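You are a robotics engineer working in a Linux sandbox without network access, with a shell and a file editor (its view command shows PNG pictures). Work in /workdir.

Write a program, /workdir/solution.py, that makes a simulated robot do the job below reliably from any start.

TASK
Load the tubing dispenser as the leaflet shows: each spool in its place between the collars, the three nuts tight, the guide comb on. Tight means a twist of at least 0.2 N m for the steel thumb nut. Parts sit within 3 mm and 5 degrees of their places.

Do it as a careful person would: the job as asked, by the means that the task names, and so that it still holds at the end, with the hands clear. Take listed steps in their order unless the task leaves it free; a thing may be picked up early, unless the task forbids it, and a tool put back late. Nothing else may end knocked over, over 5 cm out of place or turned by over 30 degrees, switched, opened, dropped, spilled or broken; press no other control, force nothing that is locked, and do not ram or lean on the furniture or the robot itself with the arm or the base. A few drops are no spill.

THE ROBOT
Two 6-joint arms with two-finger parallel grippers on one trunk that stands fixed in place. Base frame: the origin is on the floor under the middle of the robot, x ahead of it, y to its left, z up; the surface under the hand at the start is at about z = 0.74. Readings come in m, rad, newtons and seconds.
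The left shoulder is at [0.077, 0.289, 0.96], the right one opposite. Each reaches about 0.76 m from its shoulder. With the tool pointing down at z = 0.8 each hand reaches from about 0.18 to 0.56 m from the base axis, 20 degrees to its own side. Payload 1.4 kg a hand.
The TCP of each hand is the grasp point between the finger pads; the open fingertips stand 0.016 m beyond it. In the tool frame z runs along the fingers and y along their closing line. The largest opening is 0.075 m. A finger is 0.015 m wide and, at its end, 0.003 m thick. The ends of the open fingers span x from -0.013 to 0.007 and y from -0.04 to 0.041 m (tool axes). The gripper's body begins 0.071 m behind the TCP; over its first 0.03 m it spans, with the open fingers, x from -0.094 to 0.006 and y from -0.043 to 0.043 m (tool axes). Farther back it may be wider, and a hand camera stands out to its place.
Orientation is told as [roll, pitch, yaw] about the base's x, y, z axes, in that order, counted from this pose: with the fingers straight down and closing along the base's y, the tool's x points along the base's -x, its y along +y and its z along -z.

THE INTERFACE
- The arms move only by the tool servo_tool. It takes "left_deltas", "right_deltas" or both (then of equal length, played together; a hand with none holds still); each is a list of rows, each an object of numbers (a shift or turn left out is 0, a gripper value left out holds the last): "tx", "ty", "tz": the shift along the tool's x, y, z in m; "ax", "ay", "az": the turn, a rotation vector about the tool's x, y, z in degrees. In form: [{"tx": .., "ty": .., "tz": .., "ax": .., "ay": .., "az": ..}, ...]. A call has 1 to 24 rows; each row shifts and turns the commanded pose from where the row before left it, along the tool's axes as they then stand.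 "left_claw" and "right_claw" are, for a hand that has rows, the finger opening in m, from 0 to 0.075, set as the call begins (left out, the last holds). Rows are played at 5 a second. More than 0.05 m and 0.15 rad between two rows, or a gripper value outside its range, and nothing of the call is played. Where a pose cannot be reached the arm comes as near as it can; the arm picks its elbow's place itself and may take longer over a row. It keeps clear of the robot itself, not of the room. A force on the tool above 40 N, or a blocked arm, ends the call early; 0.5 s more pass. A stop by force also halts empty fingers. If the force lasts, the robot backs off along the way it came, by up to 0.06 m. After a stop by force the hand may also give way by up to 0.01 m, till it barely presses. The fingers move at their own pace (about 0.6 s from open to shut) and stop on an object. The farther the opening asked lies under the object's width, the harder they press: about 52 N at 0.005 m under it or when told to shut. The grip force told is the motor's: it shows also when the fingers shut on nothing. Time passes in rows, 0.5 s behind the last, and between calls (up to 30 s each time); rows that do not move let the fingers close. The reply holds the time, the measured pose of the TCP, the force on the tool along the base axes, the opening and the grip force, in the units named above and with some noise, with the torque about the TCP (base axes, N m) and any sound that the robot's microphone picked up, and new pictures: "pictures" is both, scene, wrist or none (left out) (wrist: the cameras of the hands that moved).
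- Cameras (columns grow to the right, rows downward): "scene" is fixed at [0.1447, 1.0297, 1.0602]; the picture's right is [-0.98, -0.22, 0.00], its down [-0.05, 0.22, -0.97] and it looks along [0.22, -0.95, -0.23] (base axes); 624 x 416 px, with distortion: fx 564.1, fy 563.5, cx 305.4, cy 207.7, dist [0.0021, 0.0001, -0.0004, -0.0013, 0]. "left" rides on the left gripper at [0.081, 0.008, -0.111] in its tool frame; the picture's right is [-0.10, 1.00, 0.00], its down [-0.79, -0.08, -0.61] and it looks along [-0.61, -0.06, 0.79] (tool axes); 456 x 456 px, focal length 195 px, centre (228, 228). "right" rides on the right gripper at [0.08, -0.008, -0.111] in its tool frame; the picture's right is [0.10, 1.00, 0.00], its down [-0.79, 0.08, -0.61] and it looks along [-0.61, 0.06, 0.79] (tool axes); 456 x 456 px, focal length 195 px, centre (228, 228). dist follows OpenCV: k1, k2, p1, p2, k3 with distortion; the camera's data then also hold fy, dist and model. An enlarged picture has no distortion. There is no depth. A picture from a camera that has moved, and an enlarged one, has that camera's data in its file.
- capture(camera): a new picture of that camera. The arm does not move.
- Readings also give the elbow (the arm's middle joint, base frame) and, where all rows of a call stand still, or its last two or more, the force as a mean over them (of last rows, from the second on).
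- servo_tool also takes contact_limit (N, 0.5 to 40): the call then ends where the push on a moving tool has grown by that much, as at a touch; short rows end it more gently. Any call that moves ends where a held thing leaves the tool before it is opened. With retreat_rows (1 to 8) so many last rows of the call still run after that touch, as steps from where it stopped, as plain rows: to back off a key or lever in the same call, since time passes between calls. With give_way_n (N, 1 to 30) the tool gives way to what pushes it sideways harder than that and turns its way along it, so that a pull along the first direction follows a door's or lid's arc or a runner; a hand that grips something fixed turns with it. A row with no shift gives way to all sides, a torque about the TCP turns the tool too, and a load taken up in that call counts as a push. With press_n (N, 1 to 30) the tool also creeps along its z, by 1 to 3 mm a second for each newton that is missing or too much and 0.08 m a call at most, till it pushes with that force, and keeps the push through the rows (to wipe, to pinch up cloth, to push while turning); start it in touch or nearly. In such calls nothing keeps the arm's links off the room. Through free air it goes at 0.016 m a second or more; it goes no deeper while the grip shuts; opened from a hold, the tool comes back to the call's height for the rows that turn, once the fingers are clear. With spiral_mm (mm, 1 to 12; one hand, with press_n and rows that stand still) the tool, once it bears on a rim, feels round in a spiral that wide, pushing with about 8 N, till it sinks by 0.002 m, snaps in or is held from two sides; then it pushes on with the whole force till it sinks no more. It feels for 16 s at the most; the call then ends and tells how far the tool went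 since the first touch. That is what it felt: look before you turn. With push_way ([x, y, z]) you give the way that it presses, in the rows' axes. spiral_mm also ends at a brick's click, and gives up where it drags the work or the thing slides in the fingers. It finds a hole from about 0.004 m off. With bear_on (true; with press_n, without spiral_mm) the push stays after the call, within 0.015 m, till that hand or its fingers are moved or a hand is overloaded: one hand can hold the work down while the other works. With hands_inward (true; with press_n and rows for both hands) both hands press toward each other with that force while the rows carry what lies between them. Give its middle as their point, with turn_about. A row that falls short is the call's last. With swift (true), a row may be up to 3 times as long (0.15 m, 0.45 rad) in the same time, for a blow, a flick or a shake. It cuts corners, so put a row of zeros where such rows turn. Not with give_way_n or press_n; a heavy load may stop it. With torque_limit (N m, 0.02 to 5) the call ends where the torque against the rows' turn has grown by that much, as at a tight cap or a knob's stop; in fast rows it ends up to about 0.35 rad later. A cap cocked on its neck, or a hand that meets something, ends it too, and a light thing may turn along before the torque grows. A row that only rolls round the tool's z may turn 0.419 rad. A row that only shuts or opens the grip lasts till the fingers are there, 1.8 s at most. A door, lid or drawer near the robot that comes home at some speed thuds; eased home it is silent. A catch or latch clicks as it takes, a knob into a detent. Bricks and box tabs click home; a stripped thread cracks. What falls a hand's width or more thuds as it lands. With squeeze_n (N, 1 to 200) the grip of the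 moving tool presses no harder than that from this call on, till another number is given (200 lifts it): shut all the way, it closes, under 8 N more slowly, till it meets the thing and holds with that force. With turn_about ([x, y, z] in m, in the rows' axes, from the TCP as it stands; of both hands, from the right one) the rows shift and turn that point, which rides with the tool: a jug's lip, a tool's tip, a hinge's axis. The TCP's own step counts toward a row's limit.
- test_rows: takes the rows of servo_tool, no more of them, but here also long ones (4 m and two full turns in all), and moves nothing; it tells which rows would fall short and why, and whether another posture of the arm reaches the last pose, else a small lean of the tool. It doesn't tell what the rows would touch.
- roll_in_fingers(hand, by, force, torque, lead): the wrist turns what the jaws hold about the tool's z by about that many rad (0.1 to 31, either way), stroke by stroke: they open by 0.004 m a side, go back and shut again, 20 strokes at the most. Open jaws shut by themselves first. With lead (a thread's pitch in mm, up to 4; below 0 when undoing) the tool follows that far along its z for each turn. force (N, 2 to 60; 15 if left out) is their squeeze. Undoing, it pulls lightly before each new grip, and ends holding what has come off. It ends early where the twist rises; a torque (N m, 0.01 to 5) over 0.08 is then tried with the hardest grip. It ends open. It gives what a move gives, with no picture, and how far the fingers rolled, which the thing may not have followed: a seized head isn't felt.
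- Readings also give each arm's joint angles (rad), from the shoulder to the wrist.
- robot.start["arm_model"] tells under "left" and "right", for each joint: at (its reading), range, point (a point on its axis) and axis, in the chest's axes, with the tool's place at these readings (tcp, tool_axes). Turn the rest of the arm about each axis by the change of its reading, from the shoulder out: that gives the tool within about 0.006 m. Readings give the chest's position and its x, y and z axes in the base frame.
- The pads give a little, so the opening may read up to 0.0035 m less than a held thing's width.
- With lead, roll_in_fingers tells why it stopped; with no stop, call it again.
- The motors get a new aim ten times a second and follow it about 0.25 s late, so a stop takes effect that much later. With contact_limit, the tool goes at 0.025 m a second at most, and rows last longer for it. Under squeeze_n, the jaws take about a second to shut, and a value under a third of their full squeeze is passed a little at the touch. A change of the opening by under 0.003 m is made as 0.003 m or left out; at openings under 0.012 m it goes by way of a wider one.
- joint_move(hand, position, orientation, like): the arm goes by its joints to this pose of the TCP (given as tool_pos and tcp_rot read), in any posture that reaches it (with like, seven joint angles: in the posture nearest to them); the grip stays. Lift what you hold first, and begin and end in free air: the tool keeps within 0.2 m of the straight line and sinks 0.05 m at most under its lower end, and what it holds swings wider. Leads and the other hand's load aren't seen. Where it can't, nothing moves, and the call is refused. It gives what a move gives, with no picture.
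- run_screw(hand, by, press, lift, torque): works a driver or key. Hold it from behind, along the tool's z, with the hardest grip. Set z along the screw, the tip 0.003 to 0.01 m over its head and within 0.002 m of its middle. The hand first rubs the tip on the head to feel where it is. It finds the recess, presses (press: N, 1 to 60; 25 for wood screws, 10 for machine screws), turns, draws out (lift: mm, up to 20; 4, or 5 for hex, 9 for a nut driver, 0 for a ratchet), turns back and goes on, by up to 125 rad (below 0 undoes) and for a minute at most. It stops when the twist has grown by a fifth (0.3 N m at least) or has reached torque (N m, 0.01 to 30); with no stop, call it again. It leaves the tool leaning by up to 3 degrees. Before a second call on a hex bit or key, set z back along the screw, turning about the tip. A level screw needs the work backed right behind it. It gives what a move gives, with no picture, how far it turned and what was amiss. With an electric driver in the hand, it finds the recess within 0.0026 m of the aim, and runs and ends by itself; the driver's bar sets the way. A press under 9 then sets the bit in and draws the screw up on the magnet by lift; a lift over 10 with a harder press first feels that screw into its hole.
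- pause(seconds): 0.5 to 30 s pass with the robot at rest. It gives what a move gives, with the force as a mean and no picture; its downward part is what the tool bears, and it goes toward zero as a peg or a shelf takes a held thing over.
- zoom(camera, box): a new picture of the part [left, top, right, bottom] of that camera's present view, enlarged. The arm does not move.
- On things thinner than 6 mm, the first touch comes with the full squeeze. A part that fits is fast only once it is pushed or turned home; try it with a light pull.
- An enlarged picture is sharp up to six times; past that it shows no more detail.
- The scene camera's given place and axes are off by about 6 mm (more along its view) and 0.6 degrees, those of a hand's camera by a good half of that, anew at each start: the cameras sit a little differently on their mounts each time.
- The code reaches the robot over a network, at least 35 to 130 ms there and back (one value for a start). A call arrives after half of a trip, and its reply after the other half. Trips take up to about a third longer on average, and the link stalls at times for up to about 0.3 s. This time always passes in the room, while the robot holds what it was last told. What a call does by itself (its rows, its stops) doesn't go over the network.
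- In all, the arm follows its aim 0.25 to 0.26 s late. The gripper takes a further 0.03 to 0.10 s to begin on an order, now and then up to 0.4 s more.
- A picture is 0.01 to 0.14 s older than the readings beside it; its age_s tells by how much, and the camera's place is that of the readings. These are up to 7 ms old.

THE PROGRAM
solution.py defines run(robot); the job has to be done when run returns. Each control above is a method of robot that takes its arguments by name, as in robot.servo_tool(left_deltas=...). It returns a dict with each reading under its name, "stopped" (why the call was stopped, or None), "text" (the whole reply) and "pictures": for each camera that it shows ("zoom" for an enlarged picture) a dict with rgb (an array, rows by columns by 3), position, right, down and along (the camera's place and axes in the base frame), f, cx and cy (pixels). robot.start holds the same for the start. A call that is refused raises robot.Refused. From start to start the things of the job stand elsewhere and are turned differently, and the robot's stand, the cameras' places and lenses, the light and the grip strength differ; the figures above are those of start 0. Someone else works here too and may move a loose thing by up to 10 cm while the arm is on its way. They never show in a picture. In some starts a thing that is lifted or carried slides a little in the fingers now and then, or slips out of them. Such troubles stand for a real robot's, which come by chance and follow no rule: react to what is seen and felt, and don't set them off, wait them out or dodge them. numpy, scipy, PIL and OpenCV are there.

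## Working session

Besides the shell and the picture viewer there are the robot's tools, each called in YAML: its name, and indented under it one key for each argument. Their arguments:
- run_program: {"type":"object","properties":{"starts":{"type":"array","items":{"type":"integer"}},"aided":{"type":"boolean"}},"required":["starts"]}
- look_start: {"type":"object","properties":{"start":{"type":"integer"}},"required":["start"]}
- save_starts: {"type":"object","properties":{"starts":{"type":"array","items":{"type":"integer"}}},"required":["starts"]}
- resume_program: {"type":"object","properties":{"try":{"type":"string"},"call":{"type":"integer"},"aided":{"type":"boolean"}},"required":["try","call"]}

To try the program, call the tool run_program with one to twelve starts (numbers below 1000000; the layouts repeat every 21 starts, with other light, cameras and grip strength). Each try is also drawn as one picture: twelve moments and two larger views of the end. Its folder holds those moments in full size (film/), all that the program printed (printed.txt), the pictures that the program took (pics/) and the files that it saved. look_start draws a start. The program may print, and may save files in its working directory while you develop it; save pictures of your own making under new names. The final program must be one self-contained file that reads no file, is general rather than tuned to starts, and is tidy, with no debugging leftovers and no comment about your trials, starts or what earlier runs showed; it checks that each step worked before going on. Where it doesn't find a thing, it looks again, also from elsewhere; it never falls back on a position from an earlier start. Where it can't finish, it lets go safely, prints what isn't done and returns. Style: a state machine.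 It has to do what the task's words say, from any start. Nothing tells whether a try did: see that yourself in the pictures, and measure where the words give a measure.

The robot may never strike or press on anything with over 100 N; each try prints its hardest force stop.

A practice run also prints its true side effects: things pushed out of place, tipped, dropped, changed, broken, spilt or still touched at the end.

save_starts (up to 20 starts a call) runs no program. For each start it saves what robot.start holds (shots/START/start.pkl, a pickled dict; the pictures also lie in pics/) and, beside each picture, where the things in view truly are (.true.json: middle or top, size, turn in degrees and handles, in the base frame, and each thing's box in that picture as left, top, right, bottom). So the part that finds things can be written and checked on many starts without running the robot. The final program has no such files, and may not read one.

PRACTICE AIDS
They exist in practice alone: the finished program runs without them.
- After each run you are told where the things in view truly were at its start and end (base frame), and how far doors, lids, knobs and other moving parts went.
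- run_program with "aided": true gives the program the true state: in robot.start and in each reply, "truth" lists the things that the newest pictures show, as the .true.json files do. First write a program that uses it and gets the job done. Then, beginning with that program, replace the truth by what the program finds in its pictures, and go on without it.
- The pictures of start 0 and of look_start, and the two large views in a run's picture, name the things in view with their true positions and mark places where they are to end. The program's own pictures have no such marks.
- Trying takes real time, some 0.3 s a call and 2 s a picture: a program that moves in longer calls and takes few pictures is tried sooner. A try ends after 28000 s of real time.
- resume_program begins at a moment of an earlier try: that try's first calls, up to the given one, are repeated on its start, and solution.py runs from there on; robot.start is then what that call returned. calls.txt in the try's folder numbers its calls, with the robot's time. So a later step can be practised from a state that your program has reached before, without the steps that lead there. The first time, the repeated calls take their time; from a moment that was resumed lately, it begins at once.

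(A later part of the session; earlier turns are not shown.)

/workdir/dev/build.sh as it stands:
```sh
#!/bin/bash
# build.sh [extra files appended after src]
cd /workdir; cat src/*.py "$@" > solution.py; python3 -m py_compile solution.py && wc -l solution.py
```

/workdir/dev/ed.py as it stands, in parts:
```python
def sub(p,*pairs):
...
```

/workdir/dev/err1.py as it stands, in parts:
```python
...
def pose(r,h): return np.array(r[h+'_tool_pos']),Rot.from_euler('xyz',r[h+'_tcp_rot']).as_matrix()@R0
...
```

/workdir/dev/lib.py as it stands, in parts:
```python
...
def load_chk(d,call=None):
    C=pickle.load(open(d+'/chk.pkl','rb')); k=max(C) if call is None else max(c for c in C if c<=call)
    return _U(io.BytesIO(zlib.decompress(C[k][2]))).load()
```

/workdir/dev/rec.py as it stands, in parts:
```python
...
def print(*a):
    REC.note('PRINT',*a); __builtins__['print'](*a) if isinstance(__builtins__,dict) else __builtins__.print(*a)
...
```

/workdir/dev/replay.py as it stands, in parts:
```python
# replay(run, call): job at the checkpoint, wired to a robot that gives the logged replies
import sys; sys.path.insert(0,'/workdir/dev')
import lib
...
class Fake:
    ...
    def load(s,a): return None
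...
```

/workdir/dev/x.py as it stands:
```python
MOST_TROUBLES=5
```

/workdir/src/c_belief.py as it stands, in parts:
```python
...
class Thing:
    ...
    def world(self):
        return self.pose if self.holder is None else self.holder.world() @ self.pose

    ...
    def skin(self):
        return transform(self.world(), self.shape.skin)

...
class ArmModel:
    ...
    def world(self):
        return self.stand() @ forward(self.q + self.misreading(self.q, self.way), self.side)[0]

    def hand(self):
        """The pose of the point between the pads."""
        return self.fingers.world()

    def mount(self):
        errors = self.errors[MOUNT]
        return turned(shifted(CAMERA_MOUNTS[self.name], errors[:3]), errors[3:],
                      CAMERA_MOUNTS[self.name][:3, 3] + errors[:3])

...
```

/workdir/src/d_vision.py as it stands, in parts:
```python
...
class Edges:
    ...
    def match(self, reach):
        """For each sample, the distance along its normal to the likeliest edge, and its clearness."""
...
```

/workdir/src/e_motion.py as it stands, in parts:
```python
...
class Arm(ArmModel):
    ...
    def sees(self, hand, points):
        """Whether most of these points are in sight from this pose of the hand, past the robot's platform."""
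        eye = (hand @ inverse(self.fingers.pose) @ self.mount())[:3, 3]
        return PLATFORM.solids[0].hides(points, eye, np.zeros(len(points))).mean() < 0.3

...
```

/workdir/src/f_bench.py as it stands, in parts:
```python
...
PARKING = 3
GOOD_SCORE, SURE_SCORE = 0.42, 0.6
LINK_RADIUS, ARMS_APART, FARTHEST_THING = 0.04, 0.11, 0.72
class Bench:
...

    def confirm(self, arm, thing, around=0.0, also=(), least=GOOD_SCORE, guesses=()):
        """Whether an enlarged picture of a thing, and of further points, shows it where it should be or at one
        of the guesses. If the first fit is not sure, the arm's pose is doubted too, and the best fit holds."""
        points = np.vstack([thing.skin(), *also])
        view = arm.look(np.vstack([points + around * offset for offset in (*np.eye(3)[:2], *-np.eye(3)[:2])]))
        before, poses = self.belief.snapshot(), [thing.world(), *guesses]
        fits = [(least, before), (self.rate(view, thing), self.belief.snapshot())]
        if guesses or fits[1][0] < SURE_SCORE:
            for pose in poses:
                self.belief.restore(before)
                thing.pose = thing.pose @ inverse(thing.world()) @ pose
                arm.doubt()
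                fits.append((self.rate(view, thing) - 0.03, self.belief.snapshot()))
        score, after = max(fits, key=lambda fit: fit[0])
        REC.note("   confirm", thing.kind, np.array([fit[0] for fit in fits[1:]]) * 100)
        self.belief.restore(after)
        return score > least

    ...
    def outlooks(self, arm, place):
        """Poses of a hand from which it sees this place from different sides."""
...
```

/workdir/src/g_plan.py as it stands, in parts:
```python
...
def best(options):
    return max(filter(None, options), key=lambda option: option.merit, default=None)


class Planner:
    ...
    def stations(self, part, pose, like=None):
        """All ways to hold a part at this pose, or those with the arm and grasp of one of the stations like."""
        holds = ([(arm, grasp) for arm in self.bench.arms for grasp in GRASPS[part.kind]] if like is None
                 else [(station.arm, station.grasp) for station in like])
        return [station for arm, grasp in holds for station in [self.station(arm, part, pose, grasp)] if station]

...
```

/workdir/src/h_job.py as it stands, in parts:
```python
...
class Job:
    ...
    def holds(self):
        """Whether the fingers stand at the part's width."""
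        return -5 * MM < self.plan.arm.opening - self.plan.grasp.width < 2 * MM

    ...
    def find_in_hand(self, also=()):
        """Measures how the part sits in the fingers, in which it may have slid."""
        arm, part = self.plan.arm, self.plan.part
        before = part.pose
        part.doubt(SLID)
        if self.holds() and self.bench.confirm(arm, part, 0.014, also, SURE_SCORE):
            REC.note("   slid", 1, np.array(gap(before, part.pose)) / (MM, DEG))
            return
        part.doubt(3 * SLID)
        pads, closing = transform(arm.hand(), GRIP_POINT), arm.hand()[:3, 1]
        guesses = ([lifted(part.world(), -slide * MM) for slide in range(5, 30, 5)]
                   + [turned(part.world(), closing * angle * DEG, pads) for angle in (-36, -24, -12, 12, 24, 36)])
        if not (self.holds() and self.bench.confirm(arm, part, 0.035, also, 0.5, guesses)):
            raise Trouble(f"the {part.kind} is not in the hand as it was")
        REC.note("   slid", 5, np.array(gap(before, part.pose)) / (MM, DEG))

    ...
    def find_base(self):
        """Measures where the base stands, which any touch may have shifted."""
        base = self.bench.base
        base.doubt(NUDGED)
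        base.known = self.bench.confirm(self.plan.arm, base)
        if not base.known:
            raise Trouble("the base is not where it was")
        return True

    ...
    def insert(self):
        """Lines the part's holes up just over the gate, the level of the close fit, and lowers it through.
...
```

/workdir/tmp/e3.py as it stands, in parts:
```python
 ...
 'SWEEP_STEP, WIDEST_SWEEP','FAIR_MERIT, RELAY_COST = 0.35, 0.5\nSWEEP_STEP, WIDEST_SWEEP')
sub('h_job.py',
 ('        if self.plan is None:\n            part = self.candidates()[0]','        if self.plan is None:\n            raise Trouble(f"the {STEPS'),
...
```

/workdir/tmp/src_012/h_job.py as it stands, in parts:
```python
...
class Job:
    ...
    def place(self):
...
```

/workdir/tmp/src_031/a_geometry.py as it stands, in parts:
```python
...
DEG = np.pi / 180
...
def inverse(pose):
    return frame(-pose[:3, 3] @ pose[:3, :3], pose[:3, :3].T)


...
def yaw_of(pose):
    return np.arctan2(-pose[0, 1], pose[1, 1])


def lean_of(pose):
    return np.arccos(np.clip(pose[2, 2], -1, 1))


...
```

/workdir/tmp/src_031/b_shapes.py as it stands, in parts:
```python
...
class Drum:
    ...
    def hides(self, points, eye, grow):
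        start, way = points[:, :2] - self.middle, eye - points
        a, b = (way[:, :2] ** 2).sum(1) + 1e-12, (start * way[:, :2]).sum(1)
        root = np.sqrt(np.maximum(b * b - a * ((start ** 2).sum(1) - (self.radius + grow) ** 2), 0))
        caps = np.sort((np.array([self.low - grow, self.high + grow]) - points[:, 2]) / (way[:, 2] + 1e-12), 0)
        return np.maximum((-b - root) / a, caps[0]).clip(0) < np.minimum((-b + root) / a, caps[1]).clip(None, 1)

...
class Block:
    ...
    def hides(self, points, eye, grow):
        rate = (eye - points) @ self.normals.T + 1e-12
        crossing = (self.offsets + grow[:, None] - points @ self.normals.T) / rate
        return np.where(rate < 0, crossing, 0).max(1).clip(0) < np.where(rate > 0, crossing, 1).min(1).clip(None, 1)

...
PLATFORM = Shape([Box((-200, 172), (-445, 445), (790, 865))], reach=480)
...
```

View /workdir/tmp/a.png

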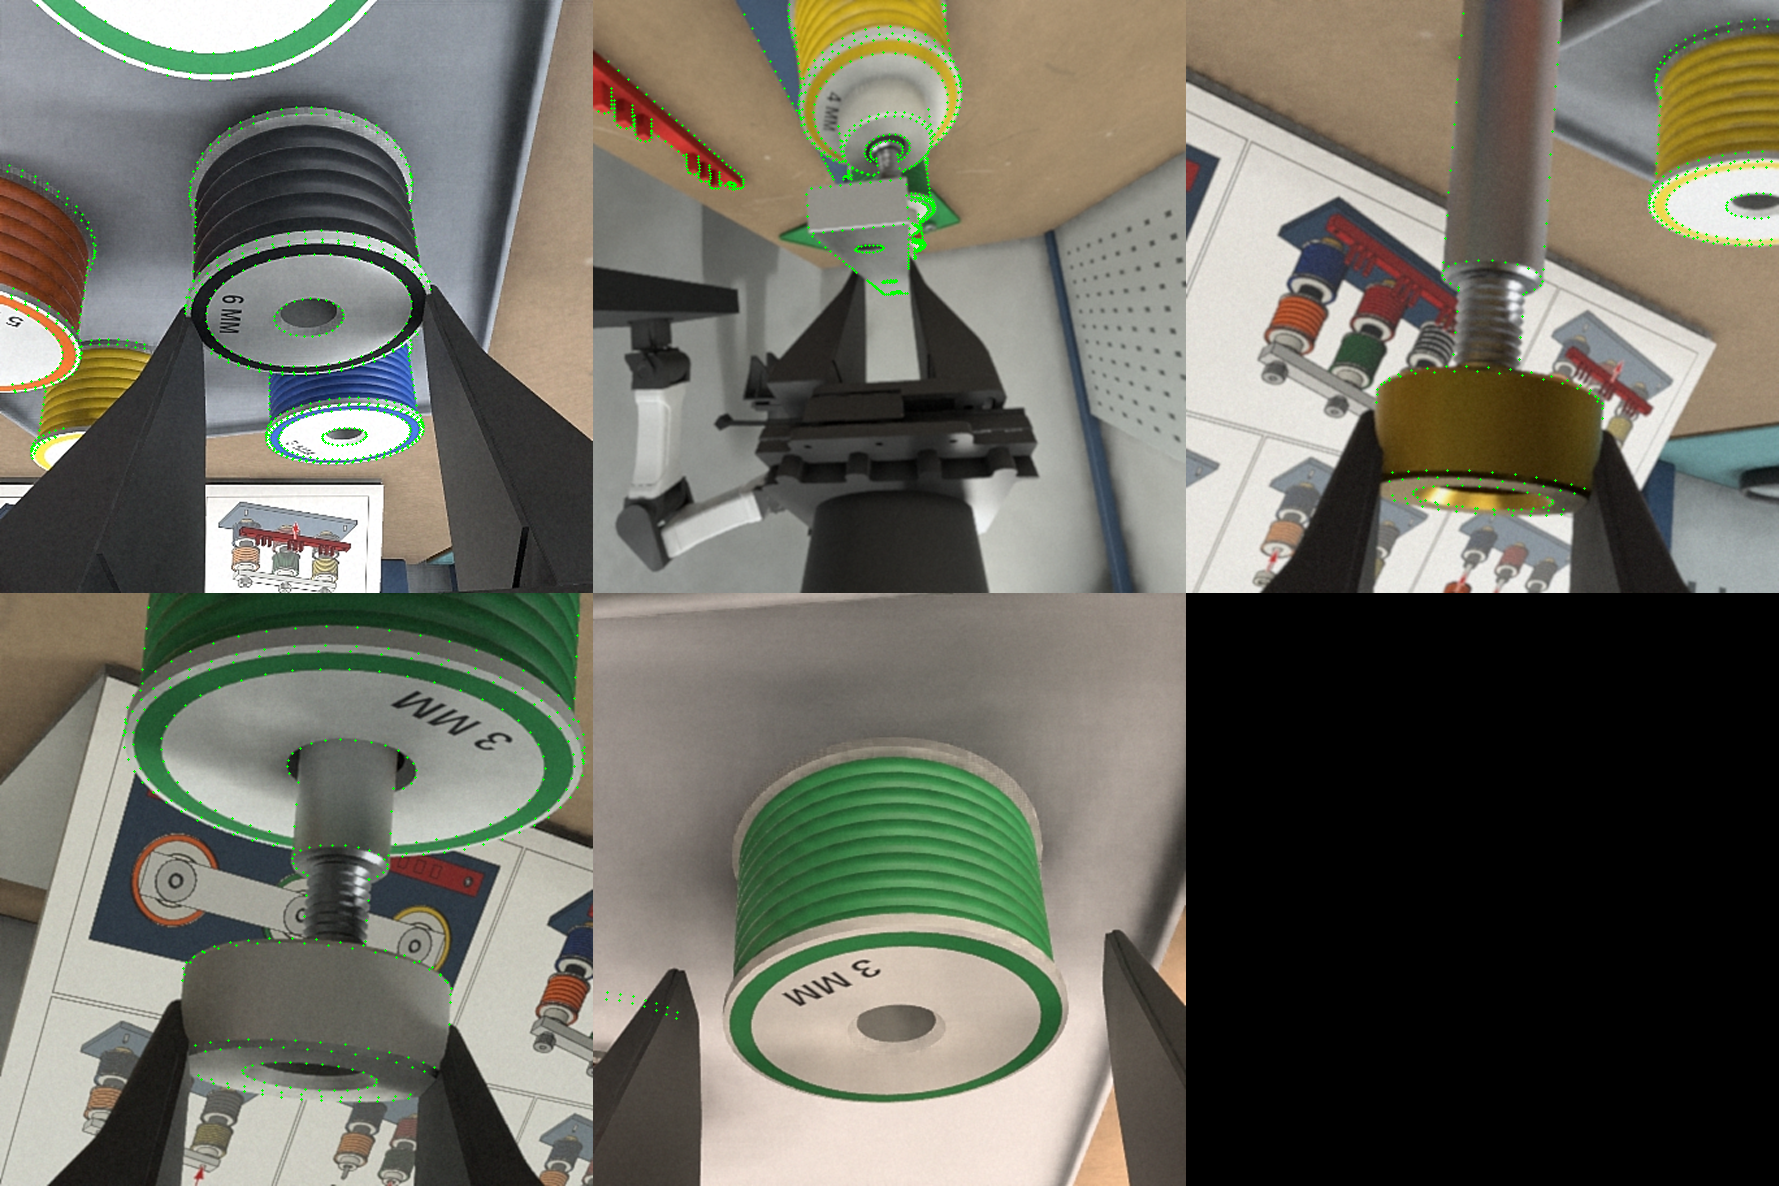

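```bash
cd /workdir; cat > tmp/q8.py <<'E'
import re,glob,collections,numpy as np
D=collections.defaultdict(list)
for f in sorted(glob.glob('/workdir/runs/031*/notes.txt')+glob.glob('/workdir/runs/028*/notes.txt')):
    st=None;k=0
    for l in open(f):
        m=re.match(r'\[\d+\] == (\w+)',l)
        if m: st=m.group(1);k=0;continue
        m=re.match(r'\[(\d+)\]    fit ([a-z ]+?) (\d\.\d+)/(\d+)',l)
        if m and st in('approach','check','gauge_nut','carry'):
            k+=1; D[st,min(k,2),m.group(2)].append((float(m.group(3)),f[14:-10]+':'+m.group(1)))
for key in sorted(D):
    v=sorted(D[key]); print(key,len(v),'med %.2f'%v[len(v)//2][0],[(s,w[2:].replace('_start','s')) for s,w in v if 0.38<s<0.6][:6])
E
python3 tmp/q8.py
```

```text
('approach', 1, 'bar') 21 med 0.90 []
('approach', 1, 'brass collar') 79 med 0.85 []
('approach', 1, 'comb') 35 med 0.81 [(0.5, '8s15:653'), (0.53, '8s15:694')]
('approach', 1, 'nut') 40 med 0.86 []
('approach', 1, 'spacer') 45 med 0.80 []
('approach', 1, 'spool') 111 med 0.85 [(0.46, '1s17:209')]
('approach', 1, 'white collar') 45 med 0.88 []
('approach', 2, 'bar') 21 med 0.90 []
('approach', 2, 'brass collar') 74 med 0.83 []
('approach', 2, 'comb') 26 med 0.83 [(0.46, '8s15:696'), (0.49, '8s15:655')]
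('approach', 2, 'nut') 40 med 0.90 []
('approach', 2, 'spacer') 44 med 0.79 []
('approach', 2, 'spool') 96 med 0.87 [(0.43, '1s17:211')]
('approach', 2, 'white collar') 43 med 0.90 []
('carry', 1, 'base') 322 med 0.80 [(0.4, '1s16:400'), (0.47, '1s16:775'), (0.49, '1s16:737'), (0.49, '1s5:637'), (0.5, '1s15:327'), (0.56, '1s8:654')]
('check', 1, 'bar') 13 med 0.86 []
('check', 1, 'brass collar') 66 med 0.90 []
('check', 1, 'comb') 10 med 0.80 []
('check', 1, 'nut') 39 med 0.83 []
('check', 1, 'spacer') 44 med 0.78 []
('check', 1, 'spool') 95 med 0.93 []
('check', 1, 'white collar') 42 med 0.86 []
('gauge_nut', 1, 'base') 123 med 0.93 []
('gauge_nut', 2, 'nut') 123 med 0.85 [(0.59, '1s3:454')]
```

```bash
cd /workdir; cat > tmp/e1.py <<'E'
import sys; sys.path.insert(0,'/workdir/dev')
from ed import sub
sub('f_bench.py',
'GOOD_SCORE, SURE_SCORE = 0.42, 0.6','GOOD_SCORE, CLEAR_SCORE, SURE_SCORE = 0.42, 0.5, 0.6',
'least=GOOD_SCORE, guesses=()','least=CLEAR_SCORE, guesses=()',
'''If the first fit is not sure, the arm's pose is doubted too, and the best fit holds."""''',
'''Unless the first fit is sure or the base bears the thing, the arm's pose is doubted too."""''',
'if guesses or fits[1][0] < SURE_SCORE:','if guesses or (fits[1][0] < SURE_SCORE and thing.holder is not self.base):')
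sub('h_job.py','0.035, also, 0.5, guesses)','0.035, also, guesses=guesses)',
'self.bench.confirm(self.plan.arm, base)','self.bench.confirm(self.plan.arm, base, least=GOOD_SCORE)')
E
python3 tmp/e1.py; cat tmp/s2.py; cat > tmp/q6.py <<'E'
import sys; sys.path.insert(0,'/workdir/dev')
from replay import *
import lib
lib.REC=Fake(None,0,0,True)
for run in ('031_start0','031_start15','031_start7','031_start4','031_start10'):
    d='/workdir/runs/'+run; C=pickle.load(open(d+'/chk.pkl','rb'))
    ks=[k for k in C if C[k][1]==19 and C[k][0] in('approach',)] or [min(C)]
    job=load_chk(d,ks[0]); comb=job.bench.parts[-1]; b=job.bench
    s=best(job.planner.stations(comb,comb.world()))
    print(run,ks[0],comb.place()*1000,s.arm.name,'tilt %.0f'%(np.arctan2(s.grasp.hand[0,2],-s.grasp.hand[2,2])/DEG),s.arm.sees(s.pose@s.grasp.hand,comb.skin()))
    for arm in b.arms:
        for h in b.outlooks(arm,comb.place()): 
            eye=(h@inverse(arm.fingers.pose)@arm.mount())[:3,3]
            print('   ',arm.name,h[:3,3]*1000,'yaw %.0f tilt %.0f'%(yaw_of(h)/DEG,180-lean_of(h)/DEG),'shown %.2f'%(1-PLATFORM.solids[0].hides(comb.skin(),eye,np.zeros(len(comb.skin()))).mean()))
E
python3 tmp/q6.py
```

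```text
import sys; sys.path.insert(0,'/workdir/dev')
from lib import *
def show(p): return p and '%s %s tilt %.0f along %.0f merits %.2f %.2f short %.0f'%(p.aim,p.arm.name,(180-lean_of(p.grasp.hand)/DEG)*np.sign(p.grasp.hand[0,2] if p.part.kind!='bar' else 1),transform(p.grasp.hand,GRIP_POINT)[1]*1000,p.source.merit,p.goal.merit,p.goal.short*1000)
for d in sys.argv[1:]:
    C=pickle.load(open('/workdir/runs/'+d+'/chk.pkl','rb')); job=load_chk('/workdir/runs/'+d,min(C)); P=job.planner; P.failed=[]; b=job.bench; b.bare[:]=True
    t=time.process_time(); out=[]
    log,_=load_log('/workdir/runs/'+d); T=[x for x in log[0][2]['truth'] if 'spool' in x['name']]
    for p in b.parts:
        if p.kind=='spool': p.colour=min(T,key=lambda x:length(np.array(x['centre'])[:2]-p.place()[:2]))['name'].split()[0]
    print(d,'base',b.base.place()[:2],'%.0f'%(yaw_of(b.base.pose)/DEG),[(p.kind,p.place()[:2].round(2).tolist(),round(yaw_of(p.pose)/DEG)) for p in b.parts if p.kind in('bar','comb')],'missing',[p.kind for p in b.missing()])
    for i in range(len(STEPS)):
        c=job.candidates()
        if not c:
            part=next(p for p in b.parts if p.kind==STEPS[i][0] and p not in job.placed and (not p.known or p.colour not in [s[1] for s in STEPS[i:]] or p.kind!='spool')) if True else None
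        else:
            goals=P.stations(c[0],job.seat()); p=best(P.direct(x,goals) for x in c); part=p.part if p else c[0]
            if p is None or p.merit<FAIR_MERIT:
                p=best([p,P.relay(part,goals)]) or (part.kind=='bar' and goals and P.tow(part)) or None
            if p is None or p.aim!='seat' or p.merit<0.45 or part.kind in('bar','comb'): print('    ',i+1,part.kind,len(goals),show(p))
        part.settle(job.seat(),SEATED,b.base); job.placed.append(part)
    print('    %.0f s'%(time.process_time()-t),flush=True)
031_start0 604 [187.88  96.3  740.09] left tilt -5 False
    right [178.41 103.24 912.75] yaw 101 tilt 12 shown 1.00
    left [222.38  26.29 894.21] yaw -58 tilt 12 shown 1.00
    left [180.39  87.59 912.47] yaw -87 tilt 12 shown 1.00
    left [251.72  51.4  894.21] yaw -29 tilt 12 shown 1.00
031_start15 644 [188.66  11.55 739.99] right tilt -5 False
    right [198.18  55.55 907.09] yaw 68 tilt 0 shown 1.00
    right [179.78  19.23 912.65] yaw 96 tilt 12 shown 1.00
    left [199.24 -31.8  906.89] yaw -66 tilt 0 shown 1.00
    left [180.03   3.98 912.37] yaw -95 tilt 12 shown 1.00
    left [241.81 -39.01 834.39] yaw -37 tilt 12 shown 1.00
031_start7 19 [204.2    8.27 740.01] right tilt -20 True
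    right [200.6   19.44 912.67] yaw 65 tilt 12 shown 1.00
    right [241.47  45.55 847.71] yaw 36 tilt 0 shown 1.00
    right [195.68  16.35 912.67] yaw 94 tilt 12 shown 1.00
    left [200.68  -2.66 912.39] yaw -64 tilt 12 shown 1.00
    left [195.87   0.37 912.39] yaw -92 tilt 12 shown 1.00
    left [241.93 -27.97 847.51] yaw -35 tilt 0 shown 1.00
031_start4 626 [284.57  -8.77 740.04] right tilt 5 True
    right [295.68  18.73 856.22] yaw 52 tilt 12 shown 1.00
    right [307.51  10.04 856.22] yaw 24 tilt 12 shown 1.00
    right [281.13  20.69 856.22] yaw 81 tilt 12 shown 1.00
    left [294.7  -36.3  855.94] yaw -54 tilt 12 shown 1.00
    left [280.26 -37.79 855.94] yaw -83 tilt 12 shown 1.00
    left [306.66 -28.08 855.94] yaw -25 tilt 12 shown 1.00
031_start10 17 [233.8   77.75 740.09] left tilt -5 True
    right [230.12  88.9  912.75] yaw 65 tilt 12 shown 1.00
    right [251.95 101.22 856.27] yaw 37 tilt 12 shown 1.00
    right [225.23  85.77 912.75] yaw 94 tilt 12 shown 1.00
    left [244.88  50.59 855.99] yaw -52 tilt 12 shown 1.00
    left [227.25  68.32 912.47] yaw -81 tilt 12 shown 1.00
    left [256.55  59.23 855.99] yaw -23 tilt 12 shown 1.00
```

```bash
cd /workdir; dev/build.sh dev/rec.py dev/x.py; cp -r src tmp/src_032
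```

```text
1954 solution.py
```

run_program:
  starts: [0,7,9,10,15,18,23,37,30,39]
  aided: true

```text
start 0: the program ran to its end; ended at 1789 s after 822 calls; force stops 0; side effects: none; picture: runs/032_start0/film.png
truly, at the start (base frame, m): brass foot collar middle [0.287, -0.171, 0.75], turned -86.0 degrees; brass foot collar middle [0.291, -0.232, 0.75], turned -86.0 degrees; brass foot collar middle [0.295, -0.294, 0.75], turned -86.0 degrees; black tubing spool middle [0.357, 0.417, 0.762], turned -23.0 degrees; red tubing spool middle [0.265, 0.333, 0.762], turned 177.0 degrees; blue tubing spool middle [0.445, 0.413, 0.762], turned 17.0 degrees; black spacer middle [0.349, -0.166, 0.753], turned -86.0 degrees; black spacer middle [0.353, -0.228, 0.753], turned -86.0 degrees; black spacer middle [0.357, -0.29, 0.753], turned -86.0 degrees; yellow tubing spool middle [0.441, 0.325, 0.762], turned -103.0 degrees; green tubing spool middle [0.269, 0.421, 0.762], turned -63.0 degrees; orange tubing spool middle [0.353, 0.329, 0.762], turned -143.0 degrees; white brake collar middle [0.41, -0.162, 0.75], turned -86.0 degrees; white brake collar middle [0.415, -0.224, 0.75], turned -86.0 degrees; white brake collar middle [0.419, -0.286, 0.75], turned -86.0 degrees; top bar middle [0.276, 0.112, 0.746], turned 95.0 degrees
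truly, at the end (base frame, m): brass foot collar middle [0.391, 0.158, 0.758], turned -44.0 degrees; black tubing spool middle [0.391, 0.158, 0.782], turned -66.0 degrees; red tubing spool middle [0.39, 0.07, 0.782], turned 81.0 degrees; blue tubing spool middle [0.39, -0.019, 0.782], turned -45.0 degrees; black spacer middle [0.39, 0.158, 0.809], turned -46.0 degrees; black spacer middle [0.39, 0.07, 0.809], turned -52.0 degrees; yellow tubing spool middle [0.39, 0.157, 0.836], turned -131.0 degrees; green tubing spool middle [0.39, 0.069, 0.836], turned -160.0 degrees; white brake collar middle [0.391, 0.158, 0.86], turned -54.0 degrees; white brake collar middle [0.391, 0.07, 0.86], turned -57.0 degrees; top bar middle [0.39, 0.069, 0.873], turned 90.0 degrees; tube guide comb middle [0.309, 0.237, 0.755], turned -1.0 degrees; steel thumb nut middle [0.39, 0.158, 0.887], turned 6.0 degrees; steel thumb nut middle [0.39, 0.07, 0.887], turned 18.0 degrees; grey parts tray middle [0.355, 0.373, 0.745], turned -93.0 degrees; dispenser base middle [0.38, 0.07, 0.814], turned -90.0 degrees
Step 20: the left arm was stopped in row 19 (left hand): the held thing left the tool; the commanded pose is now the measured one.
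Step 20: the right arm was stopped in row 19 (right hand): the held thing left the tool; the commanded pose is now the measured one.
Step 20: the left arm has no clear way.
Step 20: the right arm has no clear way.
Step 20: the left arm has no clear way.
Step 20: the right arm has no clear way.
Step 20: the left arm has no clear way.
Step 20: the right arm has no clear way.
Not done. Not in place: comb. Nuts not tight: 0.
placed 19 tight 3 calls 822 real 2708 s

start 7: the program ran to its end; ended at 1450 s after 666 calls; force stops 0; side effects: none; picture: runs/032_start7/film.png
truly, at the start (base frame, m): brass foot collar middle [0.377, -0.26, 0.75], turned -89.0 degrees; brass foot collar middle [0.379, -0.322, 0.75], turned -89.0 degrees; brass foot collar middle [0.38, -0.383, 0.75], turned -89.0 degrees; black tubing spool middle [0.369, 0.319, 0.762], turned -18.0 degrees; red tubing spool middle [0.284, 0.228, 0.762], turned -178.0 degrees; blue tubing spool middle [0.457, 0.322, 0.762], turned 22.0 degrees; black spacer middle [0.439, -0.258, 0.753], turned -89.0 degrees; black spacer middle [0.441, -0.32, 0.753], turned -89.0 degrees; black spacer middle [0.442, -0.382, 0.753], turned -89.0 degrees; yellow tubing spool middle [0.46, 0.234, 0.762], turned -98.0 degrees; green tubing spool middle [0.281, 0.316, 0.762], turned -58.0 degrees; orange tubing spool middle [0.372, 0.231, 0.762], turned -138.0 degrees; white brake collar middle [0.501, -0.257, 0.75], turned -89.0 degrees; white brake collar middle [0.503, -0.319, 0.75], turned -89.0 degrees; white brake collar middle [0.504, -0.381, 0.75], turned -89.0 degrees; top bar middle [0.274, -0.056, 0.746], turned -99.0 degrees
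truly, at the end (base frame, m): brass foot collar middle [0.39, -0.03, 0.758], turned -56.0 degrees; brass foot collar middle [0.391, 0.057, 0.758], turned -38.0 degrees; black tubing spool middle [0.391, 0.058, 0.782], turned -56.0 degrees; red tubing spool middle [0.39, -0.031, 0.782], turned -175.0 degrees; blue tubing spool middle [0.39, -0.119, 0.782], turned -35.0 degrees; black spacer middle [0.39, -0.03, 0.809], turned -56.0 degrees; black spacer middle [0.39, -0.118, 0.809], turned -68.0 degrees; black spacer middle [0.39, 0.057, 0.809], turned -37.0 degrees; yellow tubing spool middle [0.391, 0.057, 0.836], turned -124.0 degrees; green tubing spool middle [0.391, -0.031, 0.836], turned -155.0 degrees; orange tubing spool middle [0.389, -0.118, 0.836], turned -176.0 degrees; white brake collar middle [0.391, -0.03, 0.86], turned -55.0 degrees; white brake collar middle [0.389, -0.118, 0.86], turned -57.0 degrees; white brake collar middle [0.391, 0.058, 0.86], turned -39.0 degrees; top bar middle [0.39, -0.03, 0.873], turned -91.0 degrees; tube guide comb middle [0.34, -0.03, 0.767], turned -91.0 degrees
Step 20: the right arm has no clear way.
The dispenser is loaded.
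placed 20 tight 3 calls 666 real 2199 s

start 9: the program ran to its end; ended at 1602 s after 804 calls; force stops 0; side effects: none; picture: runs/032_start9/film.png
truly, at the start (base frame, m): brass foot collar middle [0.498, -0.128, 0.75], turned -109.0 degrees; brass foot collar middle [0.478, -0.187, 0.75], turned -109.0 degrees; brass foot collar middle [0.459, -0.246, 0.75], turned -109.0 degrees; black tubing spool middle [0.484, 0.445, 0.762], turned -29.0 degrees; red tubing spool middle [0.384, 0.371, 0.762], turned 171.0 degrees; blue tubing spool middle [0.571, 0.431, 0.762], turned 11.0 degrees; black spacer middle [0.557, -0.148, 0.753], turned -109.0 degrees; black spacer middle [0.537, -0.207, 0.753], turned -109.0 degrees; black spacer middle [0.517, -0.265, 0.753], turned -109.0 degrees; yellow tubing spool middle [0.558, 0.345, 0.762], turned -109.0 degrees; green tubing spool middle [0.397, 0.458, 0.762], turned -69.0 degrees; orange tubing spool middle [0.471, 0.358, 0.762], turned -149.0 degrees; white brake collar middle [0.616, -0.168, 0.75], turned -109.0 degrees; white brake collar middle [0.596, -0.227, 0.75], turned -109.0 degrees; white brake collar middle [0.576, -0.285, 0.75], turned -109.0 degrees; top bar middle [0.422, 0.114, 0.746], turned -95.0 degrees
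truly, at the end (base frame, m): brass foot collar middle [0.539, 0.12, 0.758], turned -88.0 degrees; brass foot collar middle [0.54, 0.207, 0.758], turned -77.0 degrees; brass foot collar middle [0.539, 0.031, 0.758], turned -79.0 degrees; black tubing spool middle [0.54, 0.207, 0.782], turned -59.0 degrees; red tubing spool middle [0.539, 0.119, 0.782], turned 137.0 degrees; blue tubing spool middle [0.539, 0.031, 0.782], turned -34.0 degrees; black spacer middle [0.54, 0.207, 0.809], turned -77.0 degrees; black spacer middle [0.54, 0.119, 0.809], turned -74.0 degrees; black spacer middle [0.539, 0.031, 0.809], turned -78.0 degrees; yellow tubing spool middle [0.541, 0.207, 0.836], turned -124.0 degrees; green tubing spool middle [0.539, 0.119, 0.836], turned -116.0 degrees; orange tubing spool middle [0.539, 0.031, 0.836], turned 173.0 degrees; white brake collar middle [0.539, 0.031, 0.86], turned -87.0 degrees; white brake collar middle [0.539, 0.119, 0.86], turned -73.0 degrees; white brake collar middle [0.541, 0.207, 0.86], turned -34.0 degrees; top bar middle [0.539, 0.119, 0.873], turned -91.0 degrees
Step 8: the right hand does not get to its goal.
Step 19: the right hand does not get to its goal.
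The dispenser is loaded.
placed 20 tight 3 calls 804 real 2410 s

start 10: the program ran to its end; ended at 1525 s after 701 calls; force stops 0; side effects: none; picture: runs/032_start10/film.png
truly, at the start (base frame, m): brass foot collar middle [0.465, -0.223, 0.75], turned -111.0 degrees; brass foot collar middle [0.442, -0.28, 0.75], turned -111.0 degrees; brass foot collar middle [0.419, -0.338, 0.75], turned -111.0 degrees; black tubing spool middle [0.366, 0.383, 0.762], turned -20.0 degrees; red tubing spool middle [0.278, 0.295, 0.762], turned -180.0 degrees; blue tubing spool middle [0.454, 0.383, 0.762], turned 20.0 degrees; black spacer middle [0.522, -0.245, 0.753], turned -111.0 degrees; black spacer middle [0.5, -0.303, 0.753], turned -111.0 degrees; black spacer middle [0.477, -0.361, 0.753], turned -111.0 degrees; yellow tubing spool middle [0.454, 0.295, 0.762], turned -100.0 degrees; green tubing spool middle [0.278, 0.383, 0.762], turned -60.0 degrees; orange tubing spool middle [0.366, 0.295, 0.762], turned -140.0 degrees; white brake collar middle [0.58, -0.268, 0.75], turned -111.0 degrees; white brake collar middle [0.557, -0.326, 0.75], turned -111.0 degrees; white brake collar middle [0.535, -0.383, 0.75], turned -111.0 degrees; top bar middle [0.319, -0.029, 0.746], turned 101.0 degrees
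truly, at the end (base frame, m): brass foot collar middle [0.44, 0.107, 0.758], turned -78.0 degrees; brass foot collar middle [0.44, 0.02, 0.758], turned -73.0 degrees; black tubing spool middle [0.44, 0.108, 0.782], turned -64.0 degrees; red tubing spool middle [0.44, 0.02, 0.782], turned 98.0 degrees; blue tubing spool middle [0.44, -0.068, 0.782], turned -37.0 degrees; black spacer middle [0.44, 0.02, 0.809], turned -77.0 degrees; black spacer middle [0.44, 0.108, 0.809], turned -65.0 degrees; black spacer middle [0.439, -0.068, 0.809], turned -72.0 degrees; yellow tubing spool middle [0.44, 0.108, 0.836], turned -127.0 degrees; green tubing spool middle [0.44, 0.02, 0.836], turned -162.0 degrees; orange tubing spool middle [0.44, -0.069, 0.836], turned 176.0 degrees; white brake collar middle [0.44, 0.02, 0.86], turned -72.0 degrees; white brake collar middle [0.44, -0.068, 0.86], turned -78.0 degrees; white brake collar middle [0.44, 0.108, 0.86], turned -55.0 degrees; top bar middle [0.44, 0.02, 0.873], turned 89.0 degrees; tube guide comb middle [0.39, 0.02, 0.767], turned -90.0 degrees
Step 20: the right arm was stopped in row 21 (right hand): the held thing left the tool; the commanded pose is now the measured one.
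The dispenser is loaded.
placed 20 tight 3 calls 701 real 2429 s

start 15: the program ran to its end; ended at 1750 s after 805 calls; force stops 0; side effects: none; picture: runs/032_start15/film.png
truly, at the start (base frame, m): brass foot collar middle [0.342, -0.181, 0.75], turned -73.0 degrees; brass foot collar middle [0.36, -0.24, 0.75], turned -73.0 degrees; brass foot collar middle [0.378, -0.299, 0.75], turned -73.0 degrees; black tubing spool middle [0.332, 0.462, 0.762], turned -9.0 degrees; red tubing spool middle [0.262, 0.359, 0.762], turned -169.0 degrees; blue tubing spool middle [0.418, 0.478, 0.762], turned 31.0 degrees; black spacer middle [0.401, -0.163, 0.753], turned -73.0 degrees; black spacer middle [0.419, -0.222, 0.753], turned -73.0 degrees; black spacer middle [0.437, -0.281, 0.753], turned -73.0 degrees; yellow tubing spool middle [0.435, 0.391, 0.762], turned -89.0 degrees; green tubing spool middle [0.245, 0.445, 0.762], turned -49.0 degrees; orange tubing spool middle [0.348, 0.375, 0.762], turned -129.0 degrees; white brake collar middle [0.46, -0.145, 0.75], turned -73.0 degrees; white brake collar middle [0.479, -0.204, 0.75], turned -73.0 degrees; white brake collar middle [0.497, -0.263, 0.75], turned -73.0 degrees; top bar middle [0.263, 0.073, 0.746], turned 82.0 degrees
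truly, at the end (base frame, m): black tubing spool middle [0.39, 0.208, 0.782], turned -55.0 degrees; red tubing spool middle [0.389, 0.12, 0.782], turned 97.0 degrees; blue tubing spool middle [0.39, 0.032, 0.782], turned -24.0 degrees; black spacer middle [0.389, 0.208, 0.809], turned -36.0 degrees; black spacer middle [0.39, 0.121, 0.809], turned -32.0 degrees; black spacer middle [0.39, 0.032, 0.809], turned -39.0 degrees; yellow tubing spool middle [0.39, 0.208, 0.836], turned -119.0 degrees; green tubing spool middle [0.39, 0.12, 0.836], turned -145.0 degrees; orange tubing spool middle [0.389, 0.032, 0.836], turned 178.0 degrees; white brake collar middle [0.39, 0.207, 0.86], turned -41.0 degrees; white brake collar middle [0.39, 0.121, 0.86], turned -33.0 degrees; white brake collar middle [0.39, 0.033, 0.86], turned -31.0 degrees; top bar middle [0.389, 0.12, 0.873], turned 90.0 degrees; tube guide comb middle [0.189, 0.017, 0.755], turned -85.0 degrees; steel thumb nut middle [0.39, 0.208, 0.887], turned 20.0 degrees; steel thumb nut middle [0.39, 0.12, 0.887], turned 32.0 degrees
Step 9: the spacer is not where it was.
Step 20: the left arm was stopped in row 24 (left hand): the held thing left the tool; the commanded pose is now the measured one.
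Step 20: the right arm has no clear way.
Step 20: the comb does not stand where it was set down.
Step 20: no comb is to be found.
Step 20: no comb is to be found.
Step 20: no comb is to be found.
Step 20: no comb is to be found.
Not done. Not in place: comb. Nuts not tight: 0.
placed 19 tight 3 calls 805 real 2614 s

start 18: the program ran to its end; ended at 1030 s after 598 calls; force stops 0; side effects: none; picture: runs/032_start18/film.png
truly, at the start (base frame, m): brass foot collar middle [0.393, -0.199, 0.75], turned -96.0 degrees; brass foot collar middle [0.386, -0.26, 0.75], turned -96.0 degrees; brass foot collar middle [0.379, -0.322, 0.75], turned -96.0 degrees; black tubing spool middle [0.528, 0.399, 0.762], turned -41.0 degrees; red tubing spool middle [0.415, 0.348, 0.762], turned 159.0 degrees; blue tubing spool middle [0.611, 0.368, 0.762], turned -1.0 degrees; black spacer middle [0.454, -0.206, 0.753], turned -96.0 degrees; black spacer middle [0.448, -0.267, 0.753], turned -96.0 degrees; black spacer middle [0.441, -0.329, 0.753], turned -96.0 degrees; yellow tubing spool middle [0.58, 0.285, 0.762], turned -121.0 degrees; green tubing spool middle [0.446, 0.43, 0.762], turned -81.0 degrees; orange tubing spool middle [0.497, 0.316, 0.762], turned -161.0 degrees; white brake collar middle [0.516, -0.212, 0.75], turned -96.0 degrees; white brake collar middle [0.509, -0.274, 0.75], turned -96.0 degrees; white brake collar middle [0.502, -0.336, 0.75], turned -96.0 degrees; top bar middle [0.431, -0.002, 0.746], turned -95.0 degrees
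truly, at the end (base frame, m): brass foot collar middle [0.538, 0.019, 0.758], turned -69.0 degrees; brass foot collar middle [0.54, -0.069, 0.758], turned -78.0 degrees; brass foot collar middle [0.536, 0.108, 0.758], turned -51.0 degrees; black tubing spool middle [0.536, 0.107, 0.782], turned -73.0 degrees; red tubing spool middle [0.538, 0.019, 0.782], turned 122.0 degrees; blue tubing spool middle [0.539, -0.069, 0.782], turned -34.0 degrees; black spacer middle [0.54, -0.069, 0.809], turned -83.0 degrees; black spacer middle [0.538, 0.02, 0.809], turned -68.0 degrees; black spacer middle [0.536, 0.108, 0.809], turned -52.0 degrees; yellow tubing spool middle [0.536, 0.107, 0.836], turned -140.0 degrees; green tubing spool middle [0.538, 0.019, 0.836], turned -128.0 degrees; orange tubing spool middle [0.54, -0.068, 0.836], turned 160.0 degrees; white brake collar middle [0.54, -0.068, 0.86], turned -82.0 degrees; white brake collar middle [0.538, 0.02, 0.86], turned -66.0 degrees; white brake collar middle [0.536, 0.108, 0.86], turned -51.0 degrees; top bar middle [0.537, 0.02, 0.873], turned -89.0 degrees
Step 13: the right hand does not get to its goal.
Step 20: the left hand does not get to its goal.
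Step 20: the right hand does not get to its goal.
Step 20: the left hand does not get to its goal.
Step 20: the left hand does not get to its goal.
Step 20: the right hand does not get to its goal.
Step 20: the left hand does not get to its goal.
Not done. Not in place: comb. Nuts not tight: 2.
placed 19 tight 1 calls 598 real 1610 s

start 23: the program ran to its end; ended at 1531 s after 723 calls; force stops 0; side effects: none; picture: runs/032_start23/film.png
truly, at the start (base frame, m): brass foot collar middle [0.401, -0.223, 0.75], turned -101.0 degrees; brass foot collar middle [0.389, -0.284, 0.75], turned -101.0 degrees; brass foot collar middle [0.378, -0.345, 0.75], turned -101.0 degrees; black tubing spool middle [0.528, 0.359, 0.762], turned -16.0 degrees; red tubing spool middle [0.446, 0.266, 0.762], turned -176.0 degrees; blue tubing spool middle [0.616, 0.365, 0.762], turned 24.0 degrees; black spacer middle [0.462, -0.235, 0.753], turned -101.0 degrees; black spacer middle [0.45, -0.295, 0.753], turned -101.0 degrees; black spacer middle [0.439, -0.356, 0.753], turned -101.0 degrees; yellow tubing spool middle [0.622, 0.277, 0.762], turned -96.0 degrees; green tubing spool middle [0.44, 0.354, 0.762], turned -56.0 degrees; orange tubing spool middle [0.534, 0.271, 0.762], turned -136.0 degrees; white brake collar middle [0.523, -0.246, 0.75], turned -101.0 degrees; white brake collar middle [0.511, -0.307, 0.75], turned -101.0 degrees; white brake collar middle [0.5, -0.368, 0.75], turned -101.0 degrees; top bar middle [0.676, -0.073, 0.746], turned 89.0 degrees
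truly, at the end (base frame, m): brass foot collar middle [0.54, 0.02, 0.758], turned -81.0 degrees; brass foot collar middle [0.541, -0.068, 0.758], turned -67.0 degrees; black tubing spool middle [0.54, 0.108, 0.782], turned -46.0 degrees; red tubing spool middle [0.541, 0.02, 0.782], turned 157.0 degrees; blue tubing spool middle [0.54, -0.068, 0.782], turned -23.0 degrees; black spacer middle [0.54, 0.108, 0.809], turned -70.0 degrees; black spacer middle [0.541, 0.02, 0.809], turned -68.0 degrees; black spacer middle [0.54, -0.068, 0.809], turned -66.0 degrees; yellow tubing spool middle [0.54, 0.108, 0.836], turned -116.0 degrees; green tubing spool middle [0.54, 0.02, 0.836], turned -95.0 degrees; orange tubing spool middle [0.541, -0.068, 0.836], turned -171.0 degrees; white brake collar middle [0.54, 0.02, 0.86], turned -80.0 degrees; white brake collar middle [0.541, -0.068, 0.86], turned -74.0 degrees; white brake collar middle [0.541, 0.108, 0.86], turned -51.0 degrees; top bar middle [0.54, 0.02, 0.873], turned 90.0 degrees; tube guide comb middle [0.49, 0.02, 0.767], turned -90.0 degrees
Step 14: the white collar does not go on.
The dispenser is loaded.
placed 20 tight 3 calls 723 real 2424 s

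start 37: the program ran to its end; ended at 1568 s after 721 calls; force stops 0; side effects: none; picture: runs/032_start37/film.png
truly, at the start (base frame, m): brass foot collar middle [0.437, -0.273, 0.75], turned -64.0 degrees; brass foot collar middle [0.464, -0.329, 0.75], turned -64.0 degrees; brass foot collar middle [0.491, -0.384, 0.75], turned -64.0 degrees; black tubing spool middle [0.577, 0.39, 0.762], turned -13.0 degrees; red tubing spool middle [0.5, 0.292, 0.762], turned -173.0 degrees; blue tubing spool middle [0.664, 0.4, 0.762], turned 27.0 degrees; black spacer middle [0.492, -0.246, 0.753], turned -64.0 degrees; black spacer middle [0.52, -0.301, 0.753], turned -64.0 degrees; black spacer middle [0.547, -0.357, 0.753], turned -64.0 degrees; yellow tubing spool middle [0.675, 0.313, 0.762], turned -93.0 degrees; green tubing spool middle [0.49, 0.38, 0.762], turned -53.0 degrees; orange tubing spool middle [0.587, 0.303, 0.762], turned -133.0 degrees; white brake collar middle [0.548, -0.219, 0.75], turned -64.0 degrees; white brake collar middle [0.575, -0.274, 0.75], turned -64.0 degrees; white brake collar middle [0.602, -0.33, 0.75], turned -64.0 degrees; top bar middle [0.47, 0.024, 0.746], turned -96.0 degrees
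truly, at the end (base frame, m): brass foot collar middle [0.59, 0.108, 0.758], turned -27.0 degrees; brass foot collar middle [0.59, 0.02, 0.758], turned -34.0 degrees; brass foot collar middle [0.59, -0.068, 0.758], turned -30.0 degrees; black tubing spool middle [0.59, 0.108, 0.782], turned -43.0 degrees; red tubing spool middle [0.589, 0.02, 0.782], turned 160.0 degrees; blue tubing spool middle [0.59, -0.068, 0.782], turned -38.0 degrees; black spacer middle [0.59, 0.02, 0.809], turned -39.0 degrees; black spacer middle [0.59, 0.108, 0.809], turned -28.0 degrees; black spacer middle [0.59, -0.068, 0.809], turned -34.0 degrees; yellow tubing spool middle [0.59, 0.108, 0.836], turned -114.0 degrees; green tubing spool middle [0.59, 0.02, 0.836], turned -92.0 degrees; orange tubing spool middle [0.589, -0.068, 0.836], turned -169.0 degrees; white brake collar middle [0.59, 0.108, 0.86], turned -35.0 degrees; white brake collar middle [0.59, 0.02, 0.86], turned -29.0 degrees; white brake collar middle [0.589, -0.068, 0.86], turned -37.0 degrees; top bar middle [0.589, 0.021, 0.873], turned -90.0 degrees
The dispenser is loaded.
placed 20 tight 3 calls 721 real 2430 s

start 30: the program ran to its end; ended at 1648 s after 796 calls; force stops 0; side effects: none; picture: runs/032_start30/film.png
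truly, at the start (base frame, m): brass foot collar middle [0.498, -0.128, 0.75], turned -109.0 degrees; brass foot collar middle [0.478, -0.187, 0.75], turned -109.0 degrees; brass foot collar middle [0.459, -0.246, 0.75], turned -109.0 degrees; black tubing spool middle [0.485, 0.445, 0.762], turned -29.0 degrees; red tubing spool middle [0.384, 0.371, 0.762], turned 171.0 degrees; blue tubing spool middle [0.572, 0.431, 0.762], turned 11.0 degrees; black spacer middle [0.557, -0.148, 0.753], turned -109.0 degrees; black spacer middle [0.537, -0.207, 0.753], turned -109.0 degrees; black spacer middle [0.517, -0.266, 0.753], turned -109.0 degrees; yellow tubing spool middle [0.558, 0.344, 0.762], turned -109.0 degrees; green tubing spool middle [0.398, 0.458, 0.762], turned -69.0 degrees; orange tubing spool middle [0.471, 0.358, 0.762], turned -149.0 degrees; white brake collar middle [0.616, -0.168, 0.75], turned -109.0 degrees; white brake collar middle [0.596, -0.227, 0.75], turned -109.0 degrees; white brake collar middle [0.576, -0.285, 0.75], turned -109.0 degrees; top bar middle [0.422, 0.113, 0.746], turned -95.0 degrees
truly, at the end (base frame, m): brass foot collar middle [0.539, 0.12, 0.758], turned -86.0 degrees; brass foot collar middle [0.54, 0.207, 0.758], turned -78.0 degrees; brass foot collar middle [0.539, 0.032, 0.758], turned -76.0 degrees; black tubing spool middle [0.54, 0.207, 0.782], turned -59.0 degrees; red tubing spool middle [0.54, 0.119, 0.782], turned 137.0 degrees; blue tubing spool middle [0.539, 0.031, 0.782], turned -38.0 degrees; black spacer middle [0.54, 0.208, 0.809], turned -78.0 degrees; black spacer middle [0.539, 0.12, 0.809], turned -78.0 degrees; black spacer middle [0.539, 0.032, 0.809], turned -77.0 degrees; yellow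 tubing spool middle [0.54, 0.207, 0.836], turned -125.0 degrees; green tubing spool middle [0.539, 0.119, 0.836], turned -117.0 degrees; orange tubing spool middle [0.539, 0.032, 0.836], turned 173.0 degrees; white brake collar middle [0.539, 0.032, 0.86], turned -87.0 degrees; white brake collar middle [0.541, 0.207, 0.86], turned -31.0 degrees; white brake collar middle [0.539, 0.119, 0.86], turned -70.0 degrees; top bar middle [0.539, 0.12, 0.873], turned -90.0 degrees
The dispenser is loaded.
placed 20 tight 3 calls 796 real 2401 s

start 39: the program ran to its end; ended at 1066 s after 699 calls; force stops 0; side effects: none; picture: runs/032_start39/film.png
truly, at the start (base frame, m): brass foot collar middle [0.393, -0.199, 0.75], turned -96.0 degrees; brass foot collar middle [0.386, -0.261, 0.75], turned -96.0 degrees; brass foot collar middle [0.379, -0.322, 0.75], turned -96.0 degrees; black tubing spool middle [0.529, 0.399, 0.762], turned -41.0 degrees; red tubing spool middle [0.415, 0.347, 0.762], turned 159.0 degrees; blue tubing spool middle [0.611, 0.368, 0.762], turned -1.0 degrees; black spacer middle [0.454, -0.206, 0.753], turned -96.0 degrees; black spacer middle [0.448, -0.267, 0.753], turned -96.0 degrees; black spacer middle [0.441, -0.329, 0.753], turned -96.0 degrees; yellow tubing spool middle [0.58, 0.285, 0.762], turned -121.0 degrees; green tubing spool middle [0.446, 0.43, 0.762], turned -81.0 degrees; orange tubing spool middle [0.497, 0.316, 0.762], turned -161.0 degrees; white brake collar middle [0.516, -0.212, 0.75], turned -96.0 degrees; white brake collar middle [0.509, -0.274, 0.75], turned -96.0 degrees; white brake collar middle [0.502, -0.336, 0.75], turned -96.0 degrees; top bar middle [0.431, -0.002, 0.746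], turned -95.0 degrees
truly, at the end (base frame, m): brass foot collar middle [0.539, 0.02, 0.758], turned -76.0 degrees; brass foot collar middle [0.538, 0.108, 0.758], turned -52.0 degrees; black tubing spool middle [0.538, 0.107, 0.782], turned -73.0 degrees; red tubing spool middle [0.539, 0.02, 0.782], turned 122.0 degrees; blue tubing spool middle [0.54, -0.068, 0.782], turned -33.0 degrees; black spacer middle [0.539, -0.068, 0.809], turned -84.0 degrees; black spacer middle [0.539, 0.019, 0.809], turned -69.0 degrees; black spacer middle [0.538, 0.108, 0.809], turned -52.0 degrees; yellow tubing spool middle [0.538, 0.108, 0.836], turned -140.0 degrees; green tubing spool middle [0.539, 0.02, 0.836], turned -129.0 degrees; orange tubing spool middle [0.539, -0.068, 0.836], turned 159.0 degrees; white brake collar middle [0.539, -0.068, 0.86], turned -85.0 degrees; white brake collar middle [0.539, 0.02, 0.86], turned -66.0 degrees; white brake collar middle [0.538, 0.108, 0.86], turned -52.0 degrees; top bar middle [0.539, 0.02, 0.873], turned -89.0 degrees; tube guide comb middle [0.35, 0.067, 0.755], turned -88.0 degrees
Step 12: the left hand does not get to its goal.
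Step 12: the left hand does not get to its goal.
Step 19: the nut is not in its place.
Step 19: no nut is to be found.
Step 19: no nut is to be found.
Step 19: no nut is to be found.
Step 19: no nut is to be found.
Step 19: no nut is to be found.
Not done. Not in place: nut, comb. Nuts not tight: 3.
placed 18 tight 0 calls 699 real 1650 s
```

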